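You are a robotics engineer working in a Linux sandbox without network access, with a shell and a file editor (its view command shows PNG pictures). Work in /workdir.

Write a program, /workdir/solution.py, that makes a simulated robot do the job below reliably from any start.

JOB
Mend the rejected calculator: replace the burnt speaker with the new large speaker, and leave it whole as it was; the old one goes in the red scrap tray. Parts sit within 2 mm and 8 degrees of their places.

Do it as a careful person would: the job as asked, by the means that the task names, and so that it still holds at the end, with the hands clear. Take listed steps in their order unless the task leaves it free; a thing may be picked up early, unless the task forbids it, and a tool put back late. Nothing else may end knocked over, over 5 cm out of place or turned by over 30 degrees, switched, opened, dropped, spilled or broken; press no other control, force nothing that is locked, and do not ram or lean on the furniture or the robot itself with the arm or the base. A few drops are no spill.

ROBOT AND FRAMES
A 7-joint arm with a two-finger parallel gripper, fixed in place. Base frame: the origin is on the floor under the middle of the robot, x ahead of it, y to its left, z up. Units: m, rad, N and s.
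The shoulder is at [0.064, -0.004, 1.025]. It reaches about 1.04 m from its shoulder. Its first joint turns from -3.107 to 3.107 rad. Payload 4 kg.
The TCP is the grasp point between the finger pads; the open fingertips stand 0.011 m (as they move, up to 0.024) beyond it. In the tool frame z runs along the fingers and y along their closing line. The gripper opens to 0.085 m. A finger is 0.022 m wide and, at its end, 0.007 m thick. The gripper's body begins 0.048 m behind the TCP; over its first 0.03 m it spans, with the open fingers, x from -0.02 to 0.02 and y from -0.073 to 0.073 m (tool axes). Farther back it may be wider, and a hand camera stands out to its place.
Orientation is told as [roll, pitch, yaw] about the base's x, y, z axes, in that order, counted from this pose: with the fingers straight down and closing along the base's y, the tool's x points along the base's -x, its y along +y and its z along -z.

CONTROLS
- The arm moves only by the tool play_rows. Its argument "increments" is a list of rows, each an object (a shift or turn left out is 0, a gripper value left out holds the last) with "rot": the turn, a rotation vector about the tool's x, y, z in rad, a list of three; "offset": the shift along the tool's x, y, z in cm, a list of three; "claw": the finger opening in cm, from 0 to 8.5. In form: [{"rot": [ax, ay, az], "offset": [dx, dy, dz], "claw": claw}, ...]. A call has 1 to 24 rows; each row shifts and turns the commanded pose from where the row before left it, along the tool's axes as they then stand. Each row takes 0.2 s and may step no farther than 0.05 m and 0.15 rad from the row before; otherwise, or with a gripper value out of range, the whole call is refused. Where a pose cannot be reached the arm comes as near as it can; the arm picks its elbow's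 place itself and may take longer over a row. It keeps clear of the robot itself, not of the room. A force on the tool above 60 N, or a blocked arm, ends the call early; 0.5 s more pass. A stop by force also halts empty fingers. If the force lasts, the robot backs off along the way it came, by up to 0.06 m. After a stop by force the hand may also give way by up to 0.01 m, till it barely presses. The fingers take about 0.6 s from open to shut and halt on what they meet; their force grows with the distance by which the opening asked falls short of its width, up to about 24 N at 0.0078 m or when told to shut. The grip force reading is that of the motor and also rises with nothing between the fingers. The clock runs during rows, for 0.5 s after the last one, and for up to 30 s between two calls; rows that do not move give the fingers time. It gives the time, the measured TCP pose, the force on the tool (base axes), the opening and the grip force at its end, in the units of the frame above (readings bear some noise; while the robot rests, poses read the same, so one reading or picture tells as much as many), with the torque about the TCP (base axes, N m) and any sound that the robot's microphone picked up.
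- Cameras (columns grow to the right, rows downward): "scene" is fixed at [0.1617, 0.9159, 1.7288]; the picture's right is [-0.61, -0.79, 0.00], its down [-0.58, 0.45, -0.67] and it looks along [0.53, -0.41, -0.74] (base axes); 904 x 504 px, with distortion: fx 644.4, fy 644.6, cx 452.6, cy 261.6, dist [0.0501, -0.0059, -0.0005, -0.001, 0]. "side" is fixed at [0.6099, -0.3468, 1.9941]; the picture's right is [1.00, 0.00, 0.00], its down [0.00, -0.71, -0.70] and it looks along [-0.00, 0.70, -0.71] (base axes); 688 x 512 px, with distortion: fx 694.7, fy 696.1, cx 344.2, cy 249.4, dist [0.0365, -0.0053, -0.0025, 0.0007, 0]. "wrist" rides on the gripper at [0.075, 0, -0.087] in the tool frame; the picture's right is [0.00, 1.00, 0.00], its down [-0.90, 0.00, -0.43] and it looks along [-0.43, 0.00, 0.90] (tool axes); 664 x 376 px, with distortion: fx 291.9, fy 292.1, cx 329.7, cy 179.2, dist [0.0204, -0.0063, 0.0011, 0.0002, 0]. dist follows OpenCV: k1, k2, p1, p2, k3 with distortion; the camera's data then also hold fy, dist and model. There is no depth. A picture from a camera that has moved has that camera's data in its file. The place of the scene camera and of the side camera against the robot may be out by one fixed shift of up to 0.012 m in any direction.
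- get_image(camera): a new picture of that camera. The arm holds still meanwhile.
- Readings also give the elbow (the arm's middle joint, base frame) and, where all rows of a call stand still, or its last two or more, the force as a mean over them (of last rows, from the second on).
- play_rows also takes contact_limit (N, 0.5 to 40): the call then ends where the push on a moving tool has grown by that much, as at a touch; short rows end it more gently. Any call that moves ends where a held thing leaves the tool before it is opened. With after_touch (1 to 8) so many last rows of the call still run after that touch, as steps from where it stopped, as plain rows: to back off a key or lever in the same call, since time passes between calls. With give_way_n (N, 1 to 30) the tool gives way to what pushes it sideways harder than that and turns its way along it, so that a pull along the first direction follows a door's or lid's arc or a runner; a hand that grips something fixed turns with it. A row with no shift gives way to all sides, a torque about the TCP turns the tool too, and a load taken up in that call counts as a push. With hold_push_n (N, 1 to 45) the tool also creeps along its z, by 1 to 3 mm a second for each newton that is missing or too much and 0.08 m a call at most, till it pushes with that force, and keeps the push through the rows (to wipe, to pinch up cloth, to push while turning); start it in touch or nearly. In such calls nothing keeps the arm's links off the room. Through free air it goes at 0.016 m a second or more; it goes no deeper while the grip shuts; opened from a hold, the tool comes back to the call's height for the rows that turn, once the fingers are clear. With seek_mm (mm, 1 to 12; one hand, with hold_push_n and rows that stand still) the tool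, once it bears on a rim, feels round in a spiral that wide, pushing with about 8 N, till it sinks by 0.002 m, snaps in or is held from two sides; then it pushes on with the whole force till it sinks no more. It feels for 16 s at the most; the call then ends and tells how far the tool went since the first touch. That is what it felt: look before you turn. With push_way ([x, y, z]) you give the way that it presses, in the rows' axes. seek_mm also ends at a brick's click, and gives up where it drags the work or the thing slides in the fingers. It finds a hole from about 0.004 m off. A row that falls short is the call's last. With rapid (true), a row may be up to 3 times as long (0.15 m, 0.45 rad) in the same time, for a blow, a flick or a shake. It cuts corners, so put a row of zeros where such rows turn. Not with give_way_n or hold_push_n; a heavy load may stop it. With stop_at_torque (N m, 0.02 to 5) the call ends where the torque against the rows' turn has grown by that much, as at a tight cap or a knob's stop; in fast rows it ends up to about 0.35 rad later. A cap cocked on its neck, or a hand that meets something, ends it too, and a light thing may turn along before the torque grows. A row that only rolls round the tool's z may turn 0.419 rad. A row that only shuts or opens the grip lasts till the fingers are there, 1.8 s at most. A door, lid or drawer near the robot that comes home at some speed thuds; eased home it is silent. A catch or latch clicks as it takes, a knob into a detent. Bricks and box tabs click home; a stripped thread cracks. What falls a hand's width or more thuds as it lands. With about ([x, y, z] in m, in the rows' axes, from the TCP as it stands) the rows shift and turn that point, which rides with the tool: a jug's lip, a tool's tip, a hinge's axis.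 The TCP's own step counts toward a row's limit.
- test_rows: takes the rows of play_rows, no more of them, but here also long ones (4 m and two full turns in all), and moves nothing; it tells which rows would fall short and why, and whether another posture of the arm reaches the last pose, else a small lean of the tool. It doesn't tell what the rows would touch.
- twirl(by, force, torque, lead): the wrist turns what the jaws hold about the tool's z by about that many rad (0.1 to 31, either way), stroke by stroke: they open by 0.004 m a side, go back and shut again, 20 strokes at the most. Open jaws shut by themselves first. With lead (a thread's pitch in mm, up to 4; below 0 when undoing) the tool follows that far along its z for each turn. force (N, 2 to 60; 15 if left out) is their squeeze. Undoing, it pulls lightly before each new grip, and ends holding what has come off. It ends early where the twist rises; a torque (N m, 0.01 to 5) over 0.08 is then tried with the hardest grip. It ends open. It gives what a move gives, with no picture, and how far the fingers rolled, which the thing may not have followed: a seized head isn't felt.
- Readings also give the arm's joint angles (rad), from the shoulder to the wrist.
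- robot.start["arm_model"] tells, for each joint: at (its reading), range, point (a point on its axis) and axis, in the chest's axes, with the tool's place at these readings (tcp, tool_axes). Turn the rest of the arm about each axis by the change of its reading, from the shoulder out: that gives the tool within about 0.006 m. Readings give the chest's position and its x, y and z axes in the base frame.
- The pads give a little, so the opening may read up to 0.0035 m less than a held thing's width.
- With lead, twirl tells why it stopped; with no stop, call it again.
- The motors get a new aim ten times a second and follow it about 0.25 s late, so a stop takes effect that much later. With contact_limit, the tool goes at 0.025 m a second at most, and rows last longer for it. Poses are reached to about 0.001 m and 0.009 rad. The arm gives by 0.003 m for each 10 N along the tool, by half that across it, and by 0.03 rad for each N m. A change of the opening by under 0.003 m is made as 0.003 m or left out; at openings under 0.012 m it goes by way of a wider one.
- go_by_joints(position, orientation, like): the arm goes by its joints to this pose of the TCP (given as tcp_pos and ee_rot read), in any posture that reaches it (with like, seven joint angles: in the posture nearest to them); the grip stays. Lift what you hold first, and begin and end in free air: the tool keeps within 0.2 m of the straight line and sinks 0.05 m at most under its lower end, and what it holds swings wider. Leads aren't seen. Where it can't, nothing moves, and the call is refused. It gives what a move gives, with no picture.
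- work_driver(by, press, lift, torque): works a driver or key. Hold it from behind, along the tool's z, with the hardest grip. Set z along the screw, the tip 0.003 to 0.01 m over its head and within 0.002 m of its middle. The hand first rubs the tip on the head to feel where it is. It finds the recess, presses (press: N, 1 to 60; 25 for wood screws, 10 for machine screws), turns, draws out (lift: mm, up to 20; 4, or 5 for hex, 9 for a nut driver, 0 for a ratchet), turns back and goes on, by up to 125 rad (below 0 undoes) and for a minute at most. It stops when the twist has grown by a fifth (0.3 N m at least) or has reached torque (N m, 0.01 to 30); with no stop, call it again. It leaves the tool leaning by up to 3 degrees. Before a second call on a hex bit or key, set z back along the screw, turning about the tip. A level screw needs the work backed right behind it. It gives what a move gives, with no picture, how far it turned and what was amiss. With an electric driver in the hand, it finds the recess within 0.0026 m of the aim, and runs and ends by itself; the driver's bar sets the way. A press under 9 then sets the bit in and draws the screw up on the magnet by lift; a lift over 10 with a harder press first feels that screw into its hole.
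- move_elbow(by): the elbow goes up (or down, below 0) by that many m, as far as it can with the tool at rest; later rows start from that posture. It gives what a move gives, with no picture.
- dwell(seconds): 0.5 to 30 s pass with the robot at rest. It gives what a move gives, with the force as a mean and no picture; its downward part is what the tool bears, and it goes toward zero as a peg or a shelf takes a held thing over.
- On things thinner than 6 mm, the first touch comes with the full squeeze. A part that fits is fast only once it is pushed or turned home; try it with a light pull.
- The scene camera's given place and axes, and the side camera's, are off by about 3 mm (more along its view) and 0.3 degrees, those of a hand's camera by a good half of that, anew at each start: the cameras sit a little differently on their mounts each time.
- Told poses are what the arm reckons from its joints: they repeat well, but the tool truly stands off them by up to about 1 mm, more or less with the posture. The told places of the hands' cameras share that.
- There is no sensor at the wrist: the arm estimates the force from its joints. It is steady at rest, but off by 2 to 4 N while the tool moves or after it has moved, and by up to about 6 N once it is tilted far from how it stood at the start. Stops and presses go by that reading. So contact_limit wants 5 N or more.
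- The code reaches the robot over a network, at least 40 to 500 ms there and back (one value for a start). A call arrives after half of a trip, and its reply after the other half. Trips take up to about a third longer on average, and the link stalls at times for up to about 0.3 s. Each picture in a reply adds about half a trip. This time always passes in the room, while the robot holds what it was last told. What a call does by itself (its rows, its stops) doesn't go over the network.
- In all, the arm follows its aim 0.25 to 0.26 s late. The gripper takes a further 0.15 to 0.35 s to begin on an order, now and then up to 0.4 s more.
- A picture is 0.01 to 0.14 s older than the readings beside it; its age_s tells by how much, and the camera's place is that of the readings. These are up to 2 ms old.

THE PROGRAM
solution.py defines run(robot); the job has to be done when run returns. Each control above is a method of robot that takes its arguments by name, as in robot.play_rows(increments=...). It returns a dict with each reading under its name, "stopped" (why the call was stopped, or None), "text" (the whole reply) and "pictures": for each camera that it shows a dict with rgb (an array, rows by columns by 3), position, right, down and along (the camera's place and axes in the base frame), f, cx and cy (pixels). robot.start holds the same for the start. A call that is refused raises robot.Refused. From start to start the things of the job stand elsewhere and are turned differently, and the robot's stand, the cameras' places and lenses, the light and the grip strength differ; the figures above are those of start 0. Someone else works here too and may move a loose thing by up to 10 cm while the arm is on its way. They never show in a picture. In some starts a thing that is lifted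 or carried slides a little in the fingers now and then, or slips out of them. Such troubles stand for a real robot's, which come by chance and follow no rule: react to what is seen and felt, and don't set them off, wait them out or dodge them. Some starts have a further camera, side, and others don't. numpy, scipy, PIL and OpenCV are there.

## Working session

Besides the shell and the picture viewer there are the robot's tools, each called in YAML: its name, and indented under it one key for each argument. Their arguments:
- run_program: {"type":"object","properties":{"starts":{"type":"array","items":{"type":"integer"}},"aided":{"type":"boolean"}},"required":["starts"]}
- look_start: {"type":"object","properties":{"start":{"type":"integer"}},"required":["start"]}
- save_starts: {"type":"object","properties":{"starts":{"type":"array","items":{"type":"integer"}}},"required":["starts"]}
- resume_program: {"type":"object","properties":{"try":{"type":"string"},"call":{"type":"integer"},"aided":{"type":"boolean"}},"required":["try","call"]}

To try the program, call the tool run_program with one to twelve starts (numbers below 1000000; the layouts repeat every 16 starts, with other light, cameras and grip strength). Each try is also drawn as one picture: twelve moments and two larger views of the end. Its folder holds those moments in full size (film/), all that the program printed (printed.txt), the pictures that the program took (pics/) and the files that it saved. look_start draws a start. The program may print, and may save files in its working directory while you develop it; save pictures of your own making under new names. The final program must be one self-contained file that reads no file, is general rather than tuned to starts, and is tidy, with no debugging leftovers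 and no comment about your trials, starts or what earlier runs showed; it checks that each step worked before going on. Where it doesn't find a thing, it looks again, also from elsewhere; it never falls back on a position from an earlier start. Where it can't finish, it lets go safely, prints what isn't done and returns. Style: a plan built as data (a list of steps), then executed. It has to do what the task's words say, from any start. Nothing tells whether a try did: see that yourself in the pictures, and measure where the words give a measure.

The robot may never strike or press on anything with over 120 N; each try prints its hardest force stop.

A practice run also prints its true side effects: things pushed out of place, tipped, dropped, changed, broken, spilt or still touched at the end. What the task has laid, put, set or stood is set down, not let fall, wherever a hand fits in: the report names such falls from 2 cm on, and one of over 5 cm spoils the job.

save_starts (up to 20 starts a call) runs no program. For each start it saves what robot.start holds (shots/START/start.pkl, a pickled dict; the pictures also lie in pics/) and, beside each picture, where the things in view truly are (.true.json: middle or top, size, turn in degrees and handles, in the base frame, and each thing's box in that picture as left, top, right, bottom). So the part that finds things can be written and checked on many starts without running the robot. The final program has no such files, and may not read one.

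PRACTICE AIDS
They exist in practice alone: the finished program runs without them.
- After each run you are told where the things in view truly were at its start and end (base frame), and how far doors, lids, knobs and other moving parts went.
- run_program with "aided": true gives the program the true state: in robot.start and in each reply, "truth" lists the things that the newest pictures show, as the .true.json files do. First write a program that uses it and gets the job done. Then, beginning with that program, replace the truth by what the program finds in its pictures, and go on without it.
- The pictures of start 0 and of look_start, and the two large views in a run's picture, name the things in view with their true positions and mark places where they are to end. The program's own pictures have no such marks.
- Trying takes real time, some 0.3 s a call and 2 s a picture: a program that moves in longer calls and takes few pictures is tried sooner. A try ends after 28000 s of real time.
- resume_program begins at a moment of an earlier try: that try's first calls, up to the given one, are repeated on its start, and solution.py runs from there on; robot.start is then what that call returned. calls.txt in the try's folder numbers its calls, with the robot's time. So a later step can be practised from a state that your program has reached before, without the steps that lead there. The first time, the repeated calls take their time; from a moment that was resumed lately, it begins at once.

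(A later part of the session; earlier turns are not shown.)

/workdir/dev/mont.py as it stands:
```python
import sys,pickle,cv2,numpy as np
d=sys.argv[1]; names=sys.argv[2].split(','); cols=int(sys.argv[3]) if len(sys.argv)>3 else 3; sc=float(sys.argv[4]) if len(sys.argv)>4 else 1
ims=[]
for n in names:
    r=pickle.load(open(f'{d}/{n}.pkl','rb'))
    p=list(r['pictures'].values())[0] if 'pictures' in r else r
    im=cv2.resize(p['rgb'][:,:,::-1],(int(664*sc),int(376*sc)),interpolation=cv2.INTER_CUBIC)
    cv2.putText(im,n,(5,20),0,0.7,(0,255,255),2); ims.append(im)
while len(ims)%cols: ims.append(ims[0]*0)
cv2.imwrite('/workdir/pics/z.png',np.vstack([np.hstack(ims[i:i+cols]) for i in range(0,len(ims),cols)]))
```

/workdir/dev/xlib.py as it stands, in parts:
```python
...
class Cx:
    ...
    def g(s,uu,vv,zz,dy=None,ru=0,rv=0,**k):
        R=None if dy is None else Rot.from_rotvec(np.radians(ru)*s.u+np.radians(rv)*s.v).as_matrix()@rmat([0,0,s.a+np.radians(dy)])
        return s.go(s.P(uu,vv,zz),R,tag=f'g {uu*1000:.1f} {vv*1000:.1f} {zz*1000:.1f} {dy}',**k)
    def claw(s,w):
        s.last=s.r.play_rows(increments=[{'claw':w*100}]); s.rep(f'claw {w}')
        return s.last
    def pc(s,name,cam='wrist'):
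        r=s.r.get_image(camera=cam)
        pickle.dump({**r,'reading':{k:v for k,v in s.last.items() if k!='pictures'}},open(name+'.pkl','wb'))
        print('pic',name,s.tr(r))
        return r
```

View /workdir/pics/z.png

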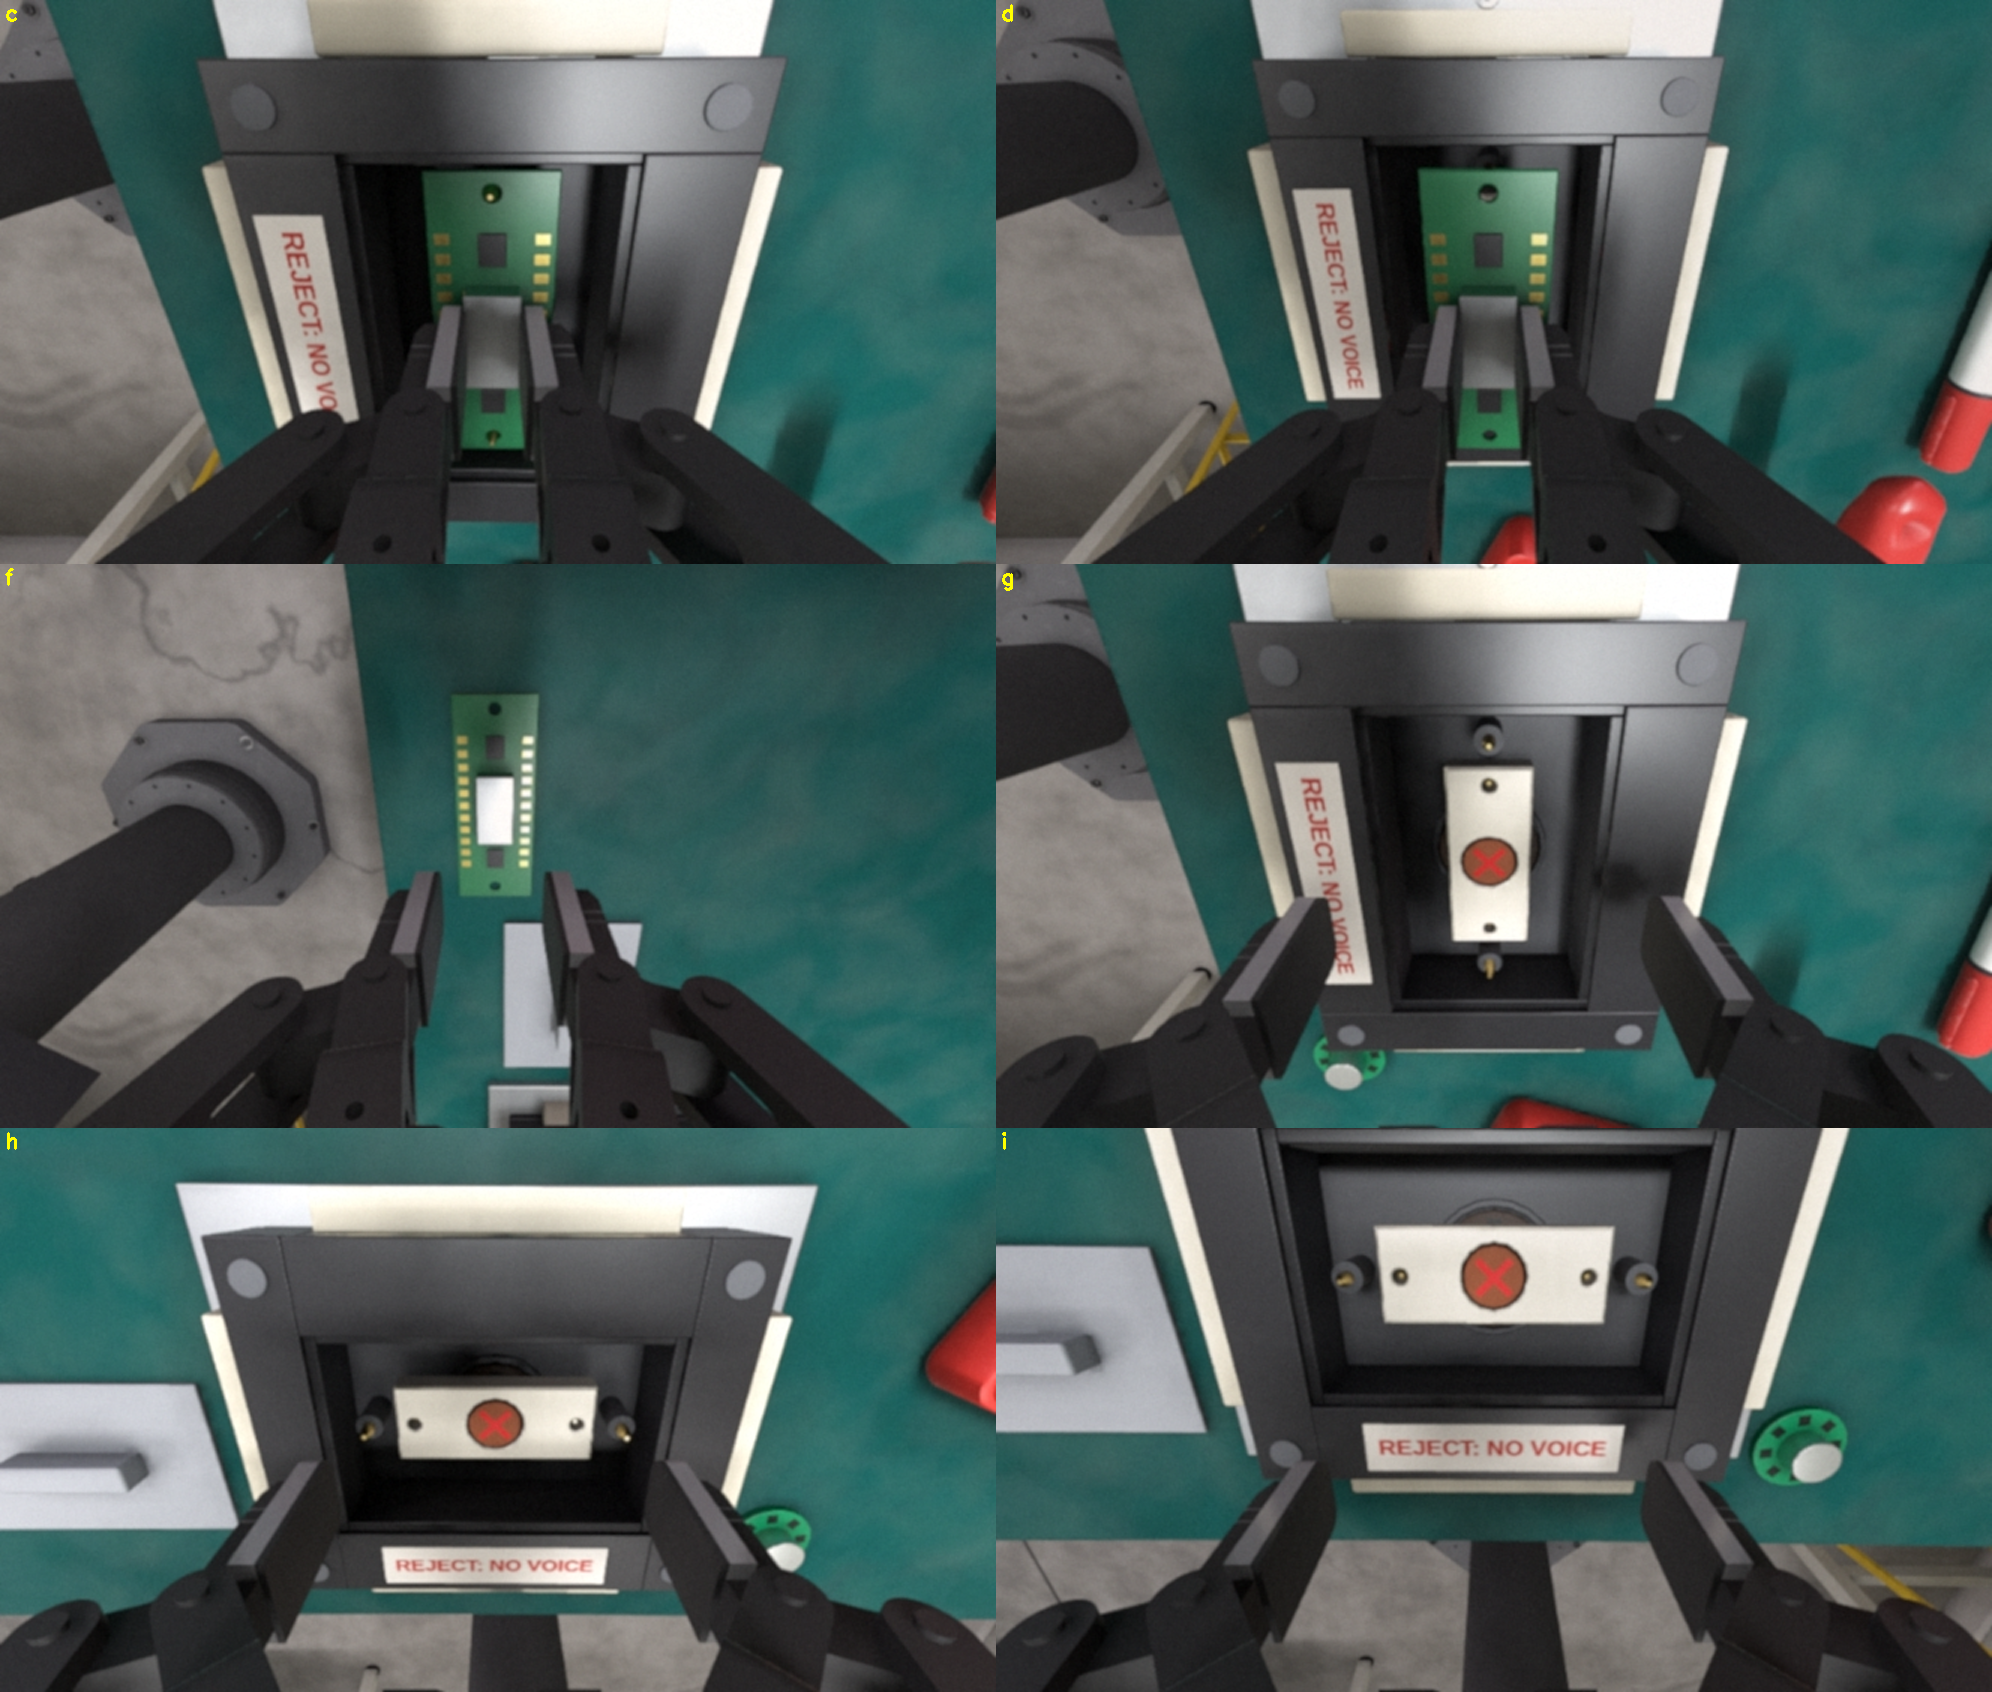

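```bash
cd /workdir; cat > dev/e7.py <<'EOF'
def run(robot):
    x=Cx(robot,at=(0,0,0.85)); x.watch='CRO'
    x.g(0,0,0.83,claw=0.038,hold=2)
    x.g(0,0,0.8005,step=0.01,hold=1,contact_limit=8)
    x.claw(0); x.pc('b')
    x.g(0,0.007,0.8005,step=0.002,hold=1)
    for k in range(1,13):
        L=x.g(0,0.007,0.8005+0.001*k,step=0.001,hold=0)
        if 'heard' in L: break
    x.pc('c')
    x.g(0,0,0.8005+0.001*k); x.pc('c2')
    x.g(0,0,0.83,step=0.005); r=x.pc('d')
    if [t for t in r['truth'] if t['name']=='rejected calculator'][0]['centre'][2]>0.79: return
    x.g(0,0,0.85)
    x.g(0.0,-0.10,0.85)
    x.pc('d2')
    x.g(-0.26,-0.015,0.83,dy=0)
    x.g(-0.27,-0.015,0.80)
    x.g(-0.27,-0.015,0.77,step=0.005,contact_limit=6)
    x.claw(0.04); x.pc('e')
    x.g(-0.26,-0.015,0.83,dy=0); x.pc('f')
    x.g(-0.1,-0.015,0.85,dy=0)
    x.g(0,0,0.85,claw=0.085,dy=0)
    x.g(0,0,0.83); x.pc('g')
    x.g(0,-0.05,0.83,dy=-90); x.pc('i')
    x.g(0,0,0.85,dy=0)
    x.g(0,0,0.83,claw=0.03,hold=2)
    x.g(0,0,0.7995,step=0.01,hold=1,contact_limit=8)
    x.claw(0); x.pc('j')
    for k in range(1,8):
        L=x.g(0,0.0,0.7995+0.001*k,step=0.001,hold=0)
EOF
cat dev/xlib.py dev/e7.py > solution.py; tail -1 runs/008_start0/calls.txt
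```

```text
78 80.2 s play_rows
```

resume_program:
  try: "008_start0"
  call: 78
  aided: true

```text
start 0: the program ran to its end; ended at 126 s after 43 calls; force stops 0; side effects: rp dead is still touched; picture: runs/009_start0/film.png
truly, at the start (base frame, m): large speaker middle [0.501, 0.382, 0.767], turned -126.0 degrees; service hatch middle [0.463, 0.52, 0.804], turned -45.0 degrees; red scrap tray top [0.643, 0.385, 0.764], turned -67.0 degrees; rejected calculator middle [0.463, 0.52, 0.783], turned -45.0 degrees; scrap tray middle [0.643, 0.385, 0.772], turned -67.0 degrees
truly, at the end (base frame, m): large speaker middle [0.501, 0.382, 0.767], turned -126.0 degrees; voice board middle [0.209, 0.675, 0.765], turned -45.0 degrees; service hatch middle [0.322, 0.619, 0.768], turned -45.0 degrees; burnt speaker middle [0.463, 0.52, 0.784], turned -45.0 degrees; red scrap tray top [0.643, 0.385, 0.764], turned -67.0 degrees; rejected calculator middle [0.463, 0.52, 0.783], turned -45.0 degrees; marker pen middle [0.643, 0.644, 0.769], turned -39.0 degrees; scrap tray middle [0.643, 0.385, 0.772], turned -67.0 degrees; hand brush middle [0.7, 0.488, 0.799], turned -42.0 degrees; cross screwdriver middle [0.693, 0.693, 0.775], turned -49.0 degrees; top drawer unit drawer middle [0.546, 0.631, 0.503], slid to 0.0 (shut 0.0, open 0.455); pliers middle [0.745, 0.743, 0.768], turned -37.0 degrees; desk fan speed dial middle [0.473, 0.908, 0.807], turned to 0.0 degrees (shut 0.0, open 120.0); desk fan middle [0.542, 0.92, 0.959], turned -80.0 degrees; masking tape middle [0.891, 0.566, 0.772], turned -45.0 degrees
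truly, parts that move: top drawer unit drawer slides from 0 (shut) to 455 (open) mm: 0 at the start, 0 to 0 on the way, 0 at the end; desk fan speed dial turns from 0 (shut) to 120 (open) degrees: 0 at the start, 0 to 0 on the way, 0 at the end; desk fan vanes turns from 0 (shut) to 180 (open) degrees: 0 at the start, 0 to 0 on the way, 0 at the end
 R(-269,-16,760-770,y0,t0) C(0,0,765-800,y0,t0)
g 0.0 0.0 850.0 0            -0.4    0.3  849.4 r(0.002,0.001,0.001) F(0.9,0.8,1.7) M(-0.11,0.17,-0.02) op 85.1 0.0     R(-269,-16,760-770,y0,t0) C(0,0,765-800,y0,t0)
g 0.0 0.0 830.0 None         -0.3   -0.1  829.9 r(0.002,-0.004,0.001) F(0.8,-1.8,2.4) M(0.28,0.23,-0.09) op 85.1 0.0     R(-269,-16,760-770,y0,t0) C(0,0,765-800,y0,t0)
pic g  O(0,0,770-784,y0,t0) C(0,0,765-800,y0,t0)
g 0.0 -50.0 830.0 -90         0.1  -49.7  829.9 r(-0.002,0.005,-1.571) F(-0.1,-2.4,0.4) M(0.38,-0.03,0.00) op 85.1 0.0     O(0,0,770-784,y0,t0) C(0,0,765-800,y0,t0)
pic i  O(0,0,770-784,y0,t0) C(0,0,765-800,y0,t0)
g 0.0 0.0 850.0 0             0.1    0.6  848.9 r(0.002,-0.001,0.001) F(0.6,-1.2,0.7) M(0.19,0.06,-0.03) op 85.1 0.0     O(0,0,770-784,y0,t0) C(0,0,765-800,y0,t0)
g 0.0 0.0 830.0 None          0.3    0.3  828.9 r(-0.002,-0.002,0.001) F(-0.1,-1.6,1.0) M(0.30,-0.06,0.18) op 29.7 0.0     O(0,0,770-784,y0,t0) C(0,0,765-800,y0,t0)
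g 0.0 0.0 799.5 None         -0.7    0.6  798.7 r(-0.004,-0.002,0.001) F(0.5,-0.9,2.9) M(0.18,0.05,0.19) op 29.7 0.1     O(0,0,770-784,y0,t0) C(0,0,765-800,y0,t0)
claw 0                       -0.6    0.6  798.9 r(-0.004,-0.002,0.001) F(0.5,-0.9,3.0) M(0.18,0.04,0.18) op 17.9 23.9     O(0,0,770-785,y0,t0) C(0,0,765-800,y0,t0)
pic j  O(0,0,770-785,y0,t0) C(0,0,765-800,y0,t0)
g 0.0 0.0 800.5 None         -0.5    0.4  799.6 r(-0.004,-0.002,0.001) F(0.6,-2.1,1.7) M(0.32,0.05,0.15) op 17.9 23.9     O(0,0,771-785,y0,t0) C(0,0,765-800,y0,t0)
g 0.0 0.0 801.5 None         -0.6    0.6  801.0 r(-0.004,-0.002,0.001) F(1.1,-1.6,1.4) M(0.26,0.12,0.12) op 17.9 23.8     O(0,0,772-787,y0,t0) C(0,0,765-800,y0,t0)
g 0.0 0.0 802.5 None         -0.7    0.8  801.9 r(-0.004,-0.002,0.001) F(0.1,-1.5,1.2) M(0.26,0.01,0.09) op 17.9 24.0     O(0,0,773-788,y0,t0) C(0,0,765-800,y0,t0)
g 0.0 0.0 803.5 None         -0.4    0.7  802.8 r(-0.004,-0.002,0.001) F(0.6,-3.5,1.8) M(0.56,0.09,0.03) op 17.9 23.5     O(0,0,774-788,y0,t0) C(0,0,765-800,y0,t0)
g 0.0 0.0 804.5 None         -0.5    0.6  803.9 r(-0.004,-0.002,0.001) F(1.1,-1.7,1.3) M(0.28,0.20,0.00) op 17.9 23.6     O(0,0,775-790,y0,t0) C(0,0,765-800,y0,t0)
g 0.0 0.0 805.5 None         -0.5    0.8  805.2 r(-0.004,-0.002,0.001) F(0.2,-1.5,1.7) M(0.23,0.03,-0.04) op 17.9 23.4     O(0,0,776-791,y0,t0) C(0,0,765-800,y0,t0)
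g 0.0 0.0 806.5 None         -0.5    0.6  805.8 r(-0.004,-0.002,0.001) F(1.4,-0.1,1.6) M(0.06,0.23,-0.03) op 17.9 23.8     O(0,0,777-792,y0,t0) C(0,0,765-800,y0,t0)
```

```bash
cd /workdir; head -40 runs/009*/printed.txt ; python3 dev/mont.py runs/009_start0 b,d,f,g,i,j 2 1.5
```

```text
g 0.0 0.0 830.0 None         -1.1   -0.4  829.3 r(0.002,0.000,0.002) F(0.8,-0.6,-0.3) M(0.06,0.09,0.04) op 38.4 0.1     C(0,0,765-800,y0,t0)
g 0.0 0.0 800.5 None         -0.8   -0.1  799.9 r(0.002,0.000,0.002) F(0.4,-1.3,0.9) M(0.28,0.12,0.14) op 38.4 0.0     C(0,0,765-800,y0,t0)
claw 0                       -0.9   -0.2  800.2 r(0.002,0.000,0.002) F(0.4,-2.5,1.1) M(0.35,0.13,0.14) op 28.0 23.9     C(0,0,765-800,y0,t0)
pic b  R(0,0,774-785,y0,t0) O(0,0,770-784,y0,t0) C(0,0,765-800,y0,t0)
g 0.0 7.0 800.5 None         -0.6    0.8  800.0 r(-0.009,-0.000,0.001) F(1.5,-13.6,4.8) M(0.15,0.22,0.12) op 28.0 23.6     R(0,0,774-785,y0,t0) O(0,0,770-784,y0,t0) C(0,0,765-800,y0,t0)
g 0.0 7.0 801.5 None         -0.6    0.8  800.0 r(-0.010,-0.000,0.001) F(1.3,-13.2,3.6) M(0.17,0.23,0.11) op 28.0 24.3     R(0,0,774-785,y0,t0) O(0,0,770-784,y0,t0) C(0,0,765-800,y0,t0)
g 0.0 7.0 802.5 None         -0.6    0.8  800.0 r(-0.010,-0.000,0.001) F(1.3,-12.4,2.4) M(0.14,0.23,0.11) op 28.0 23.7     R(0,0,774-785,y0,t0) O(0,0,770-785,y0,t0) C(0,0,765-800,y0,t0)
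g 0.0 7.0 803.5 None         -0.6    0.8  800.0 r(-0.012,-0.000,0.001) F(1.1,-11.9,1.2) M(0.11,0.23,0.10) op 28.0 24.0     R(0,0,774-785,y0,t0) O(0,0,770-785,y0,t0) C(0,0,765-800,y0,t0)
g 0.0 7.0 804.5 None         -0.7    0.8  800.1 r(-0.012,-0.000,0.001) F(1.1,-11.0,-0.6) M(0.10,0.24,0.11) op 28.0 24.2     R(0,0,775-785,y0,t0) O(0,0,770-785,y0,t0) C(0,0,765-800,y0,t0)
g 0.0 7.0 805.5 None         -0.7    1.3  801.7 r(-0.016,-0.000,0.001) F(0.8,-11.2,0.1) M(0.08,0.19,0.08) op 28.0 23.5   pop  R(1,1,776-786,y0,t0) O(0,0,770-784,y0,t0) C(0,0,765-800,y0,t0)
pic c  R(0,1,776-786,y0,t0) O(0,0,770-784,y0,t0) C(0,0,765-800,y0,t0)
g 0.0 0.0 805.5 None         -0.6    0.1  805.3 r(0.004,0.000,0.001) F(0.3,0.3,0.3) M(0.06,0.06,0.06) op 28.0 23.4     R(0,0,780-790,y0,t1) O(0,0,770-784,y0,t0) C(0,0,765-800,y0,t0)
pic c2  R(0,0,779-789,y0,t1) O(0,0,770-784,y0,t0) C(0,0,765-800,y0,t0)
g 0.0 0.0 830.0 None         -0.4   -0.4  830.1 r(0.002,0.000,0.001) F(1.1,0.6,1.2) M(0.13,0.18,-0.08) op 28.0 24.0     R(0,0,805-815,y0,t1) O(0,0,770-784,y0,t0) C(0,0,765-800,y0,t0)
pic d  R(0,0,805-815,y0,t1) O(0,0,770-784,y0,t0) C(0,0,765-800,y0,t0)
g 0.0 0.0 850.0 None         -0.4   -0.7  849.4 r(0.002,0.000,0.001) F(0.5,-0.1,-0.1) M(0.07,0.13,-0.02) op 28.0 23.7     R(1,-1,824-834,y0,t1) O(0,0,770-784,y0,t0) C(0,0,765-800,y0,t0)
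g 0.0 -100.0 850.0 None      -0.3 -100.3  849.7 r(0.004,0.000,0.001) F(0.0,0.8,0.7) M(-0.13,0.02,0.03) op 28.0 23.3     R(-0,-100,824-834,y0,t1) O(0,0,770-784,y0,t0) C(0,0,765-800,y0,t0)
pic d2  R(-0,-100,824-834,y0,t1) O(0,0,770-784,y0,t0) C(0,0,765-800,y0,t0)
g -260.0 -15.0 830.0 0     -260.5  -16.1  829.8 r(0.004,0.000,0.001) F(0.4,0.4,1.0) M(0.08,0.08,-0.01) op 28.0 23.9     R(-260,-16,804-815,y0,t1) O(0,0,770-784,y0,t0) C(0,0,765-800,y0,t0)
g -270.0 -15.0 800.0 None  -269.5  -16.1  799.9 r(0.002,0.000,0.001) F(1.9,-0.6,-0.3) M(0.13,0.33,0.10) op 28.0 23.6     R(-269,-17,774-784,y0,t1) O(0,0,770-784,y0,t0) C(0,0,765-800,y0,t0)
g -270.0 -15.0 770.0 None  -270.0  -16.1  785.7 r(0.002,0.000,0.001) F(0.4,-0.7,2.9) M(0.16,0.08,0.17) op 28.0 23.8 stopped in row 5: the force on the tool     R(-269,-16,760-770,y0,t1) O(0,0,770-784,y0,t0) C(0,0,765-800,y0,t0)
claw 0.04                  -270.0  -16.1  785.6 r(0.002,0.000,0.001) F(0.1,-0.4,2.5) M(0.18,0.08,0.17) op 40.0 0.0     R(-269,-16,760-770,y0,t0) O(0,0,770-784,y0,t0) C(0,0,765-800,y0,t0)
pic e  R(-269,-16,760-770,y0,t0) C(0,0,765-800,y0,t0)
g -260.0 -15.0 830.0 0     -259.7  -14.8  830.0 r(0.002,0.000,0.000) F(1.3,-0.0,-0.8) M(-0.04,0.22,-0.05) op 40.0 0.1     R(-269,-16,760-770,y0,t0) C(0,0,765-800,y0,t0)
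pic f  R(-269,-16,760-770,y0,t0) C(0,0,765-800,y0,t0)
g -100.0 -15.0 850.0 0     -100.3  -15.7  850.2 r(0.002,0.004,0.001) F(-0.1,-1.2,1.2) M(0.25,-0.05,0.04) op 40.0 0.1     R(-269,-16,760-770,y0,t0) C(0,0,765-800,y0,t0)
g 0.0 0.0 850.0 0            -0.4    0.3  849.4 r(0.002,0.001,0.001) F(0.9,0.8,1.7) M(-0.11,0.17,-0.02) op 85.1 0.0     R(-269,-16,760-770,y0,t0) C(0,0,765-800,y0,t0)
g 0.0 0.0 830.0 None         -0.3   -0.1  829.9 r(0.002,-0.004,0.001) F(0.8,-1.8,2.4) M(0.28,0.23,-0.09) op 85.1 0.0     R(-269,-16,760-770,y0,t0) C(0,0,765-800,y0,t0)
pic g  O(0,0,770-784,y0,t0) C(0,0,765-800,y0,t0)
g 0.0 -50.0 830.0 -90         0.1  -49.7  829.9 r(-0.002,0.005,-1.571) F(-0.1,-2.4,0.4) M(0.38,-0.03,0.00) op 85.1 0.0     O(0,0,770-784,y0,t0) C(0,0,765-800,y0,t0)
pic i  O(0,0,770-784,y0,t0) C(0,0,765-800,y0,t0)
g 0.0 0.0 850.0 0             0.1    0.6  848.9 r(0.002,-0.001,0.001) F(0.6,-1.2,0.7) M(0.19,0.06,-0.03) op 85.1 0.0     O(0,0,770-784,y0,t0) C(0,0,765-800,y0,t0)
g 0.0 0.0 830.0 None          0.3    0.3  828.9 r(-0.002,-0.002,0.001) F(-0.1,-1.6,1.0) M(0.30,-0.06,0.18) op 29.7 0.0     O(0,0,770-784,y0,t0) C(0,0,765-800,y0,t0)
g 0.0 0.0 799.5 None         -0.7    0.6  798.7 r(-0.004,-0.002,0.001) F(0.5,-0.9,2.9) M(0.18,0.05,0.19) op 29.7 0.1     O(0,0,770-784,y0,t0) C(0,0,765-800,y0,t0)
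claw 0                       -0.6    0.6  798.9 r(-0.004,-0.002,0.001) F(0.5,-0.9,3.0) M(0.18,0.04,0.18) op 17.9 23.9     O(0,0,770-785,y0,t0) C(0,0,765-800,y0,t0)
pic j  O(0,0,770-785,y0,t0) C(0,0,765-800,y0,t0)
g 0.0 0.0 800.5 None         -0.5    0.4  799.6 r(-0.004,-0.002,0.001) F(0.6,-2.1,1.7) M(0.32,0.05,0.15) op 17.9 23.9     O(0,0,771-785,y0,t0) C(0,0,765-800,y0,t0)
g 0.0 0.0 801.5 None         -0.6    0.6  801.0 r(-0.004,-0.002,0.001) F(1.1,-1.6,1.4) M(0.26,0.12,0.12) op 17.9 23.8     O(0,0,772-787,y0,t0) C(0,0,765-800,y0,t0)
g 0.0 0.0 802.5 None         -0.7    0.8  801.9 r(-0.004,-0.002,0.001) F(0.1,-1.5,1.2) M(0.26,0.01,0.09) op 17.9 24.0     O(0,0,773-788,y0,t0) C(0,0,765-800,y0,t0)
g 0.0 0.0 803.5 None         -0.4    0.7  802.8 r(-0.004,-0.002,0.001) F(0.6,-3.5,1.8) M(0.56,0.09,0.03) op 17.9 23.5     O(0,0,774-788,y0,t0) C(0,0,765-800,y0,t0)
```

View /workdir/pics/z.png

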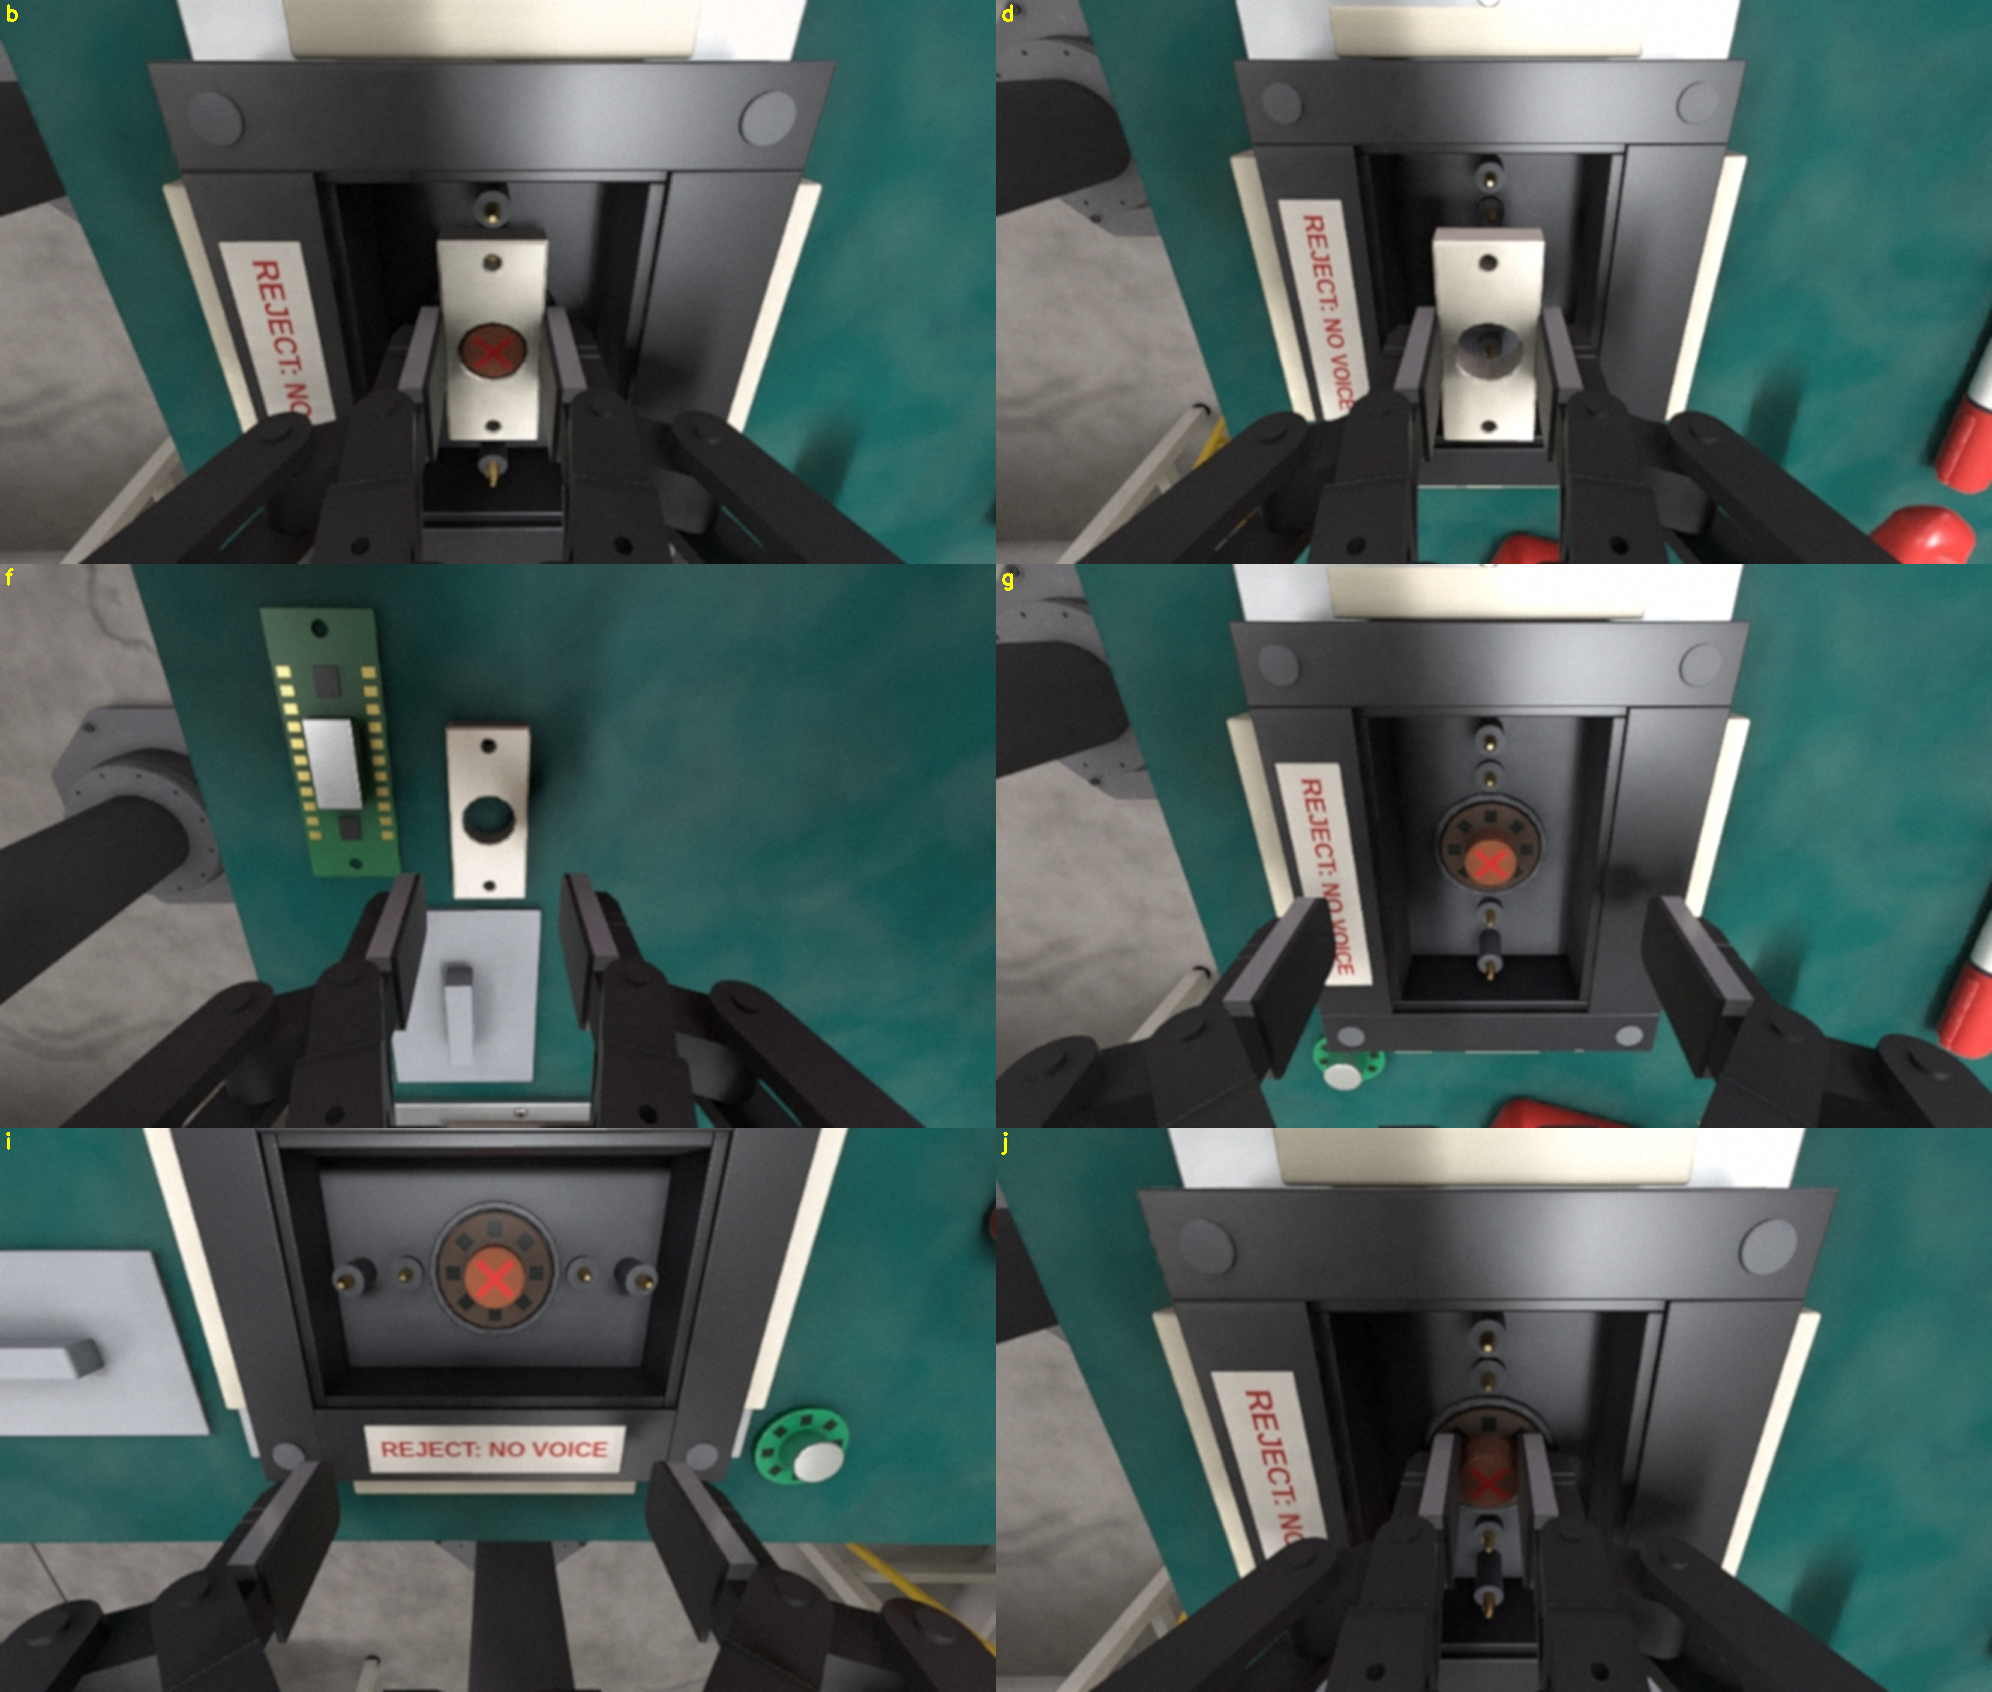

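```bash
cd /workdir; cat > dev/e8.py <<'EOF'
def run(robot):
    x=Cx(robot,at=(0,0,0.8065)); x.watch='CON'
    def uv(p): d=np.array([p[0],p[1],0])-x.c; return d@x.u,d@x.v
    x.g(0,0,0.85,step=0.02); x.pc('a')
    tu,tv=uv((0.643,0.385))
    x.g(tu,tv,0.85); x.g(tu,tv,0.81); x.g(tu,tv,0.78,step=0.005,contact_limit=6); x.claw(0.03); x.g(tu,tv,0.84,dy=0); x.pc('b')
    su,sv=uv((0.501,0.382))
    x.g(su,sv,0.84); x.pc('c'); x.g(su,sv,0.81); x.pc('d'); x.g(su,sv,0.7895,step=0.01,contact_limit=8); x.claw(0); x.pc('e')
    x.g(su,sv,0.85); x.g(0,0,0.85); x.g(0,0,0.81,step=0.02,hold=2); x.pc('f')
    x.g(0,0,0.79,step=0.003,contact_limit=6); x.pc('g'); x.claw(0.03); x.g(0,0,0.83,dy=0); x.pc('h')
    def back(n,pu,pv,zg,op,zs):
        x.watch='C'+n
        x.g(0,0,0.85); x.g(pu,pv,0.83,claw=op); x.g(pu,pv,zg+0.015,hold=1); x.pc(n+'0'); x.g(pu,pv,zg,step=0.01,hold=1); x.claw(0)
        x.g(pu,pv,0.83); x.g(-0.1,pv/2,0.85); x.g(0,0,0.85); x.g(0,0,zs+0.015,step=0.02,hold=2); x.pc(n+'1')
        x.g(0,0,zs-0.005,step=0.003,contact_limit=5); x.pc(n+'2')
        z=x.p[2]
        for k in range(1,12):
            L=x.g(0,0,z-0.001*k,dy=0,step=0.002)
            if 'heard' in L: break
        x.g(0,0,z,dy=0); x.claw(op); x.g(0,0,0.84); x.pc(n+'3')
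    back('R',-0.269,-0.016,0.7865,0.038,0.8005)
    back('B',-0.289,-0.070,0.7875,0.028,0.8135)
    back('H',-0.1696,-0.030,0.7895,0.03,0.8255)
EOF
cat dev/xlib.py dev/e8.py > solution.py; tail -1 runs/009_start0/calls.txt
```

```text
121 125.5 s play_rows
```

resume_program:
  try: "009_start0"
  call: 121
  aided: true

```text
start 0: the program ran to its end; ended at 228 s after 108 calls; force stops 0; side effects: none; picture: runs/010_start0/film.png
truly, at the start (base frame, m): large speaker middle [0.501, 0.382, 0.767], turned -126.0 degrees; service hatch middle [0.463, 0.52, 0.804], turned -45.0 degrees; red scrap tray top [0.643, 0.385, 0.764], turned -67.0 degrees; rejected calculator middle [0.463, 0.52, 0.783], turned -45.0 degrees; scrap tray middle [0.643, 0.385, 0.772], turned -67.0 degrees
truly, at the end (base frame, m): large speaker middle [0.462, 0.52, 0.777], turned -126.0 degrees; speaker retainer middle [0.462, 0.52, 0.781], turned -45.0 degrees; voice board middle [0.462, 0.52, 0.792], turned -45.0 degrees; service hatch middle [0.462, 0.52, 0.805], turned -45.0 degrees; burnt speaker middle [0.644, 0.385, 0.771], turned -45.0 degrees; red scrap tray top [0.643, 0.385, 0.764], turned -67.0 degrees; rejected calculator middle [0.463, 0.52, 0.783], turned -45.0 degrees; marker pen middle [0.643, 0.644, 0.769], turned -39.0 degrees; scrap tray middle [0.643, 0.385, 0.772], turned -67.0 degrees; hand brush middle [0.7, 0.488, 0.799], turned -42.0 degrees; cross screwdriver middle [0.693, 0.693, 0.775], turned -49.0 degrees; pliers middle [0.745, 0.743, 0.768], turned -37.0 degrees; top drawer unit drawer middle [0.546, 0.631, 0.503], slid to 0.0 (shut 0.0, open 0.455); desk fan speed dial middle [0.473, 0.908, 0.807], turned to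 0.0 degrees (shut 0.0, open 120.0); desk fan middle [0.542, 0.92, 0.959], turned -80.0 degrees; masking tape middle [0.891, 0.566, 0.772], turned -45.0 degrees
truly, parts that move: top drawer unit drawer slides from 0 (shut) to 455 (open) mm: 0 at the start, 0 to 0 on the way, 0 at the end; desk fan speed dial turns from 0 (shut) to 120 (open) degrees: 0 at the start, 0 to 0 on the way, 0 at the end; desk fan vanes turns from 0 (shut) to 180 (open) degrees: 0 at the start, 0 to 0 on the way, 0 at the end
e force on the tool     H(0,0,797-814,y0,t0) C(0,0,765-800,y0,t0)
pic H2  H(0,0,797-814,y0,t0) C(0,0,765-800,y0,t0)
g 0.0 0.0 825.4 0             0.1   -0.4  825.9 r(-0.003,-0.002,0.005) F(1.8,1.3,3.5) M(-0.13,0.25,-0.04) op 12.0 23.6     H(-1,-1,797-813,y0,t0) C(0,0,765-800,y0,t0)
g 0.0 0.0 824.4 0             0.1   -0.4  825.9 r(-0.003,-0.002,0.005) F(1.8,0.5,5.6) M(-0.24,0.24,-0.03) op 12.0 23.5     H(-1,-1,797-813,y0,t0) C(-1,-1,765-800,y0,t0)
g 0.0 0.0 823.4 0            -0.0   -0.3  825.9 r(-0.003,-0.002,0.005) F(1.9,0.1,6.9) M(-0.25,0.24,-0.01) op 12.0 24.1     H(-1,-1,797-813,y0,t0) C(-1,-1,765-800,y0,t0)
g 0.0 0.0 822.4 0             0.1   -0.2  825.9 r(-0.003,-0.002,0.007) F(2.0,-0.4,8.3) M(-0.27,0.24,0.00) op 12.0 23.8     H(0,0,797-813,y0,t0) C(0,0,765-800,y0,t0)
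g 0.0 0.0 821.4 0             0.0    0.0  825.8 r(-0.002,-0.002,0.007) F(2.0,-1.0,9.7) M(-0.30,0.23,0.00) op 12.0 23.7     H(0,0,797-813,y0,t0) C(0,0,765-800,y0,t0)
g 0.0 0.0 820.4 0            -0.1    0.2  825.8 r(-0.002,-0.002,0.007) F(2.1,-1.3,11.0) M(-0.33,0.22,0.00) op 12.0 23.9     H(0,0,797-813,y0,t0) C(0,0,765-800,y0,t0)
g 0.0 0.0 819.4 0            -0.1    0.2  825.8 r(-0.002,-0.002,0.005) F(1.9,-0.1,11.7) M(-0.36,0.22,-0.04) op 12.0 23.7     H(0,0,797-813,y0,t0) C(0,0,765-800,y0,t0)
g 0.0 0.0 818.4 0            -0.1    0.2  825.7 r(0.000,-0.002,0.005) F(2.0,-0.7,13.2) M(-0.37,0.21,-0.05) op 12.0 24.2     H(0,0,797-813,y0,t0) C(0,0,765-800,y0,t0)
g 0.0 0.0 817.4 0            -0.1    0.2  825.7 r(0.000,-0.002,0.003) F(2.1,-1.2,14.5) M(-0.39,0.21,-0.07) op 12.0 24.0     H(0,0,797-813,y0,t0) C(0,0,765-800,y0,t0)
g 0.0 0.0 816.4 0            -0.1    0.4  825.6 r(0.000,-0.002,0.003) F(2.1,-2.0,15.9) M(-0.39,0.21,-0.08) op 12.0 23.7     H(0,0,797-813,y0,t0) C(0,0,765-800,y0,t0)
g 0.0 0.0 815.4 0            -0.1    0.4  825.6 r(0.000,-0.002,0.003) F(2.2,-2.5,17.1) M(-0.40,0.21,-0.08) op 12.0 24.1     H(0,0,797-813,y0,t0) C(0,0,765-800,y0,t0)
g 0.0 0.0 826.4 0            -0.1   -0.5  825.9 r(-0.004,-0.002,0.005) F(1.0,0.8,1.3) M(-0.14,0.18,-0.03) op 12.0 23.6     H(-1,-1,797-813,y0,t0) C(0,0,765-800,y0,t0)
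claw 0.03                    -0.1   -0.8  825.9 r(-0.004,-0.002,0.005) F(0.6,0.6,0.4) M(-0.29,0.13,-0.01) op 30.0 0.0     H(-1,-1,797-813,y0,t0) C(0,0,765-800,y0,t0)
g 0.0 0.0 840.0 None         -0.3   -1.0  839.6 r(-0.004,-0.002,0.005) F(1.3,-0.5,0.2) M(-0.11,0.24,-0.08) op 30.0 0.1     H(-1,-1,797-813,y0,t0) C(0,0,765-800,y0,t0)
pic H3  H(-1,-1,797-813,y0,t0) C(0,0,765-800,y0,t0)
```

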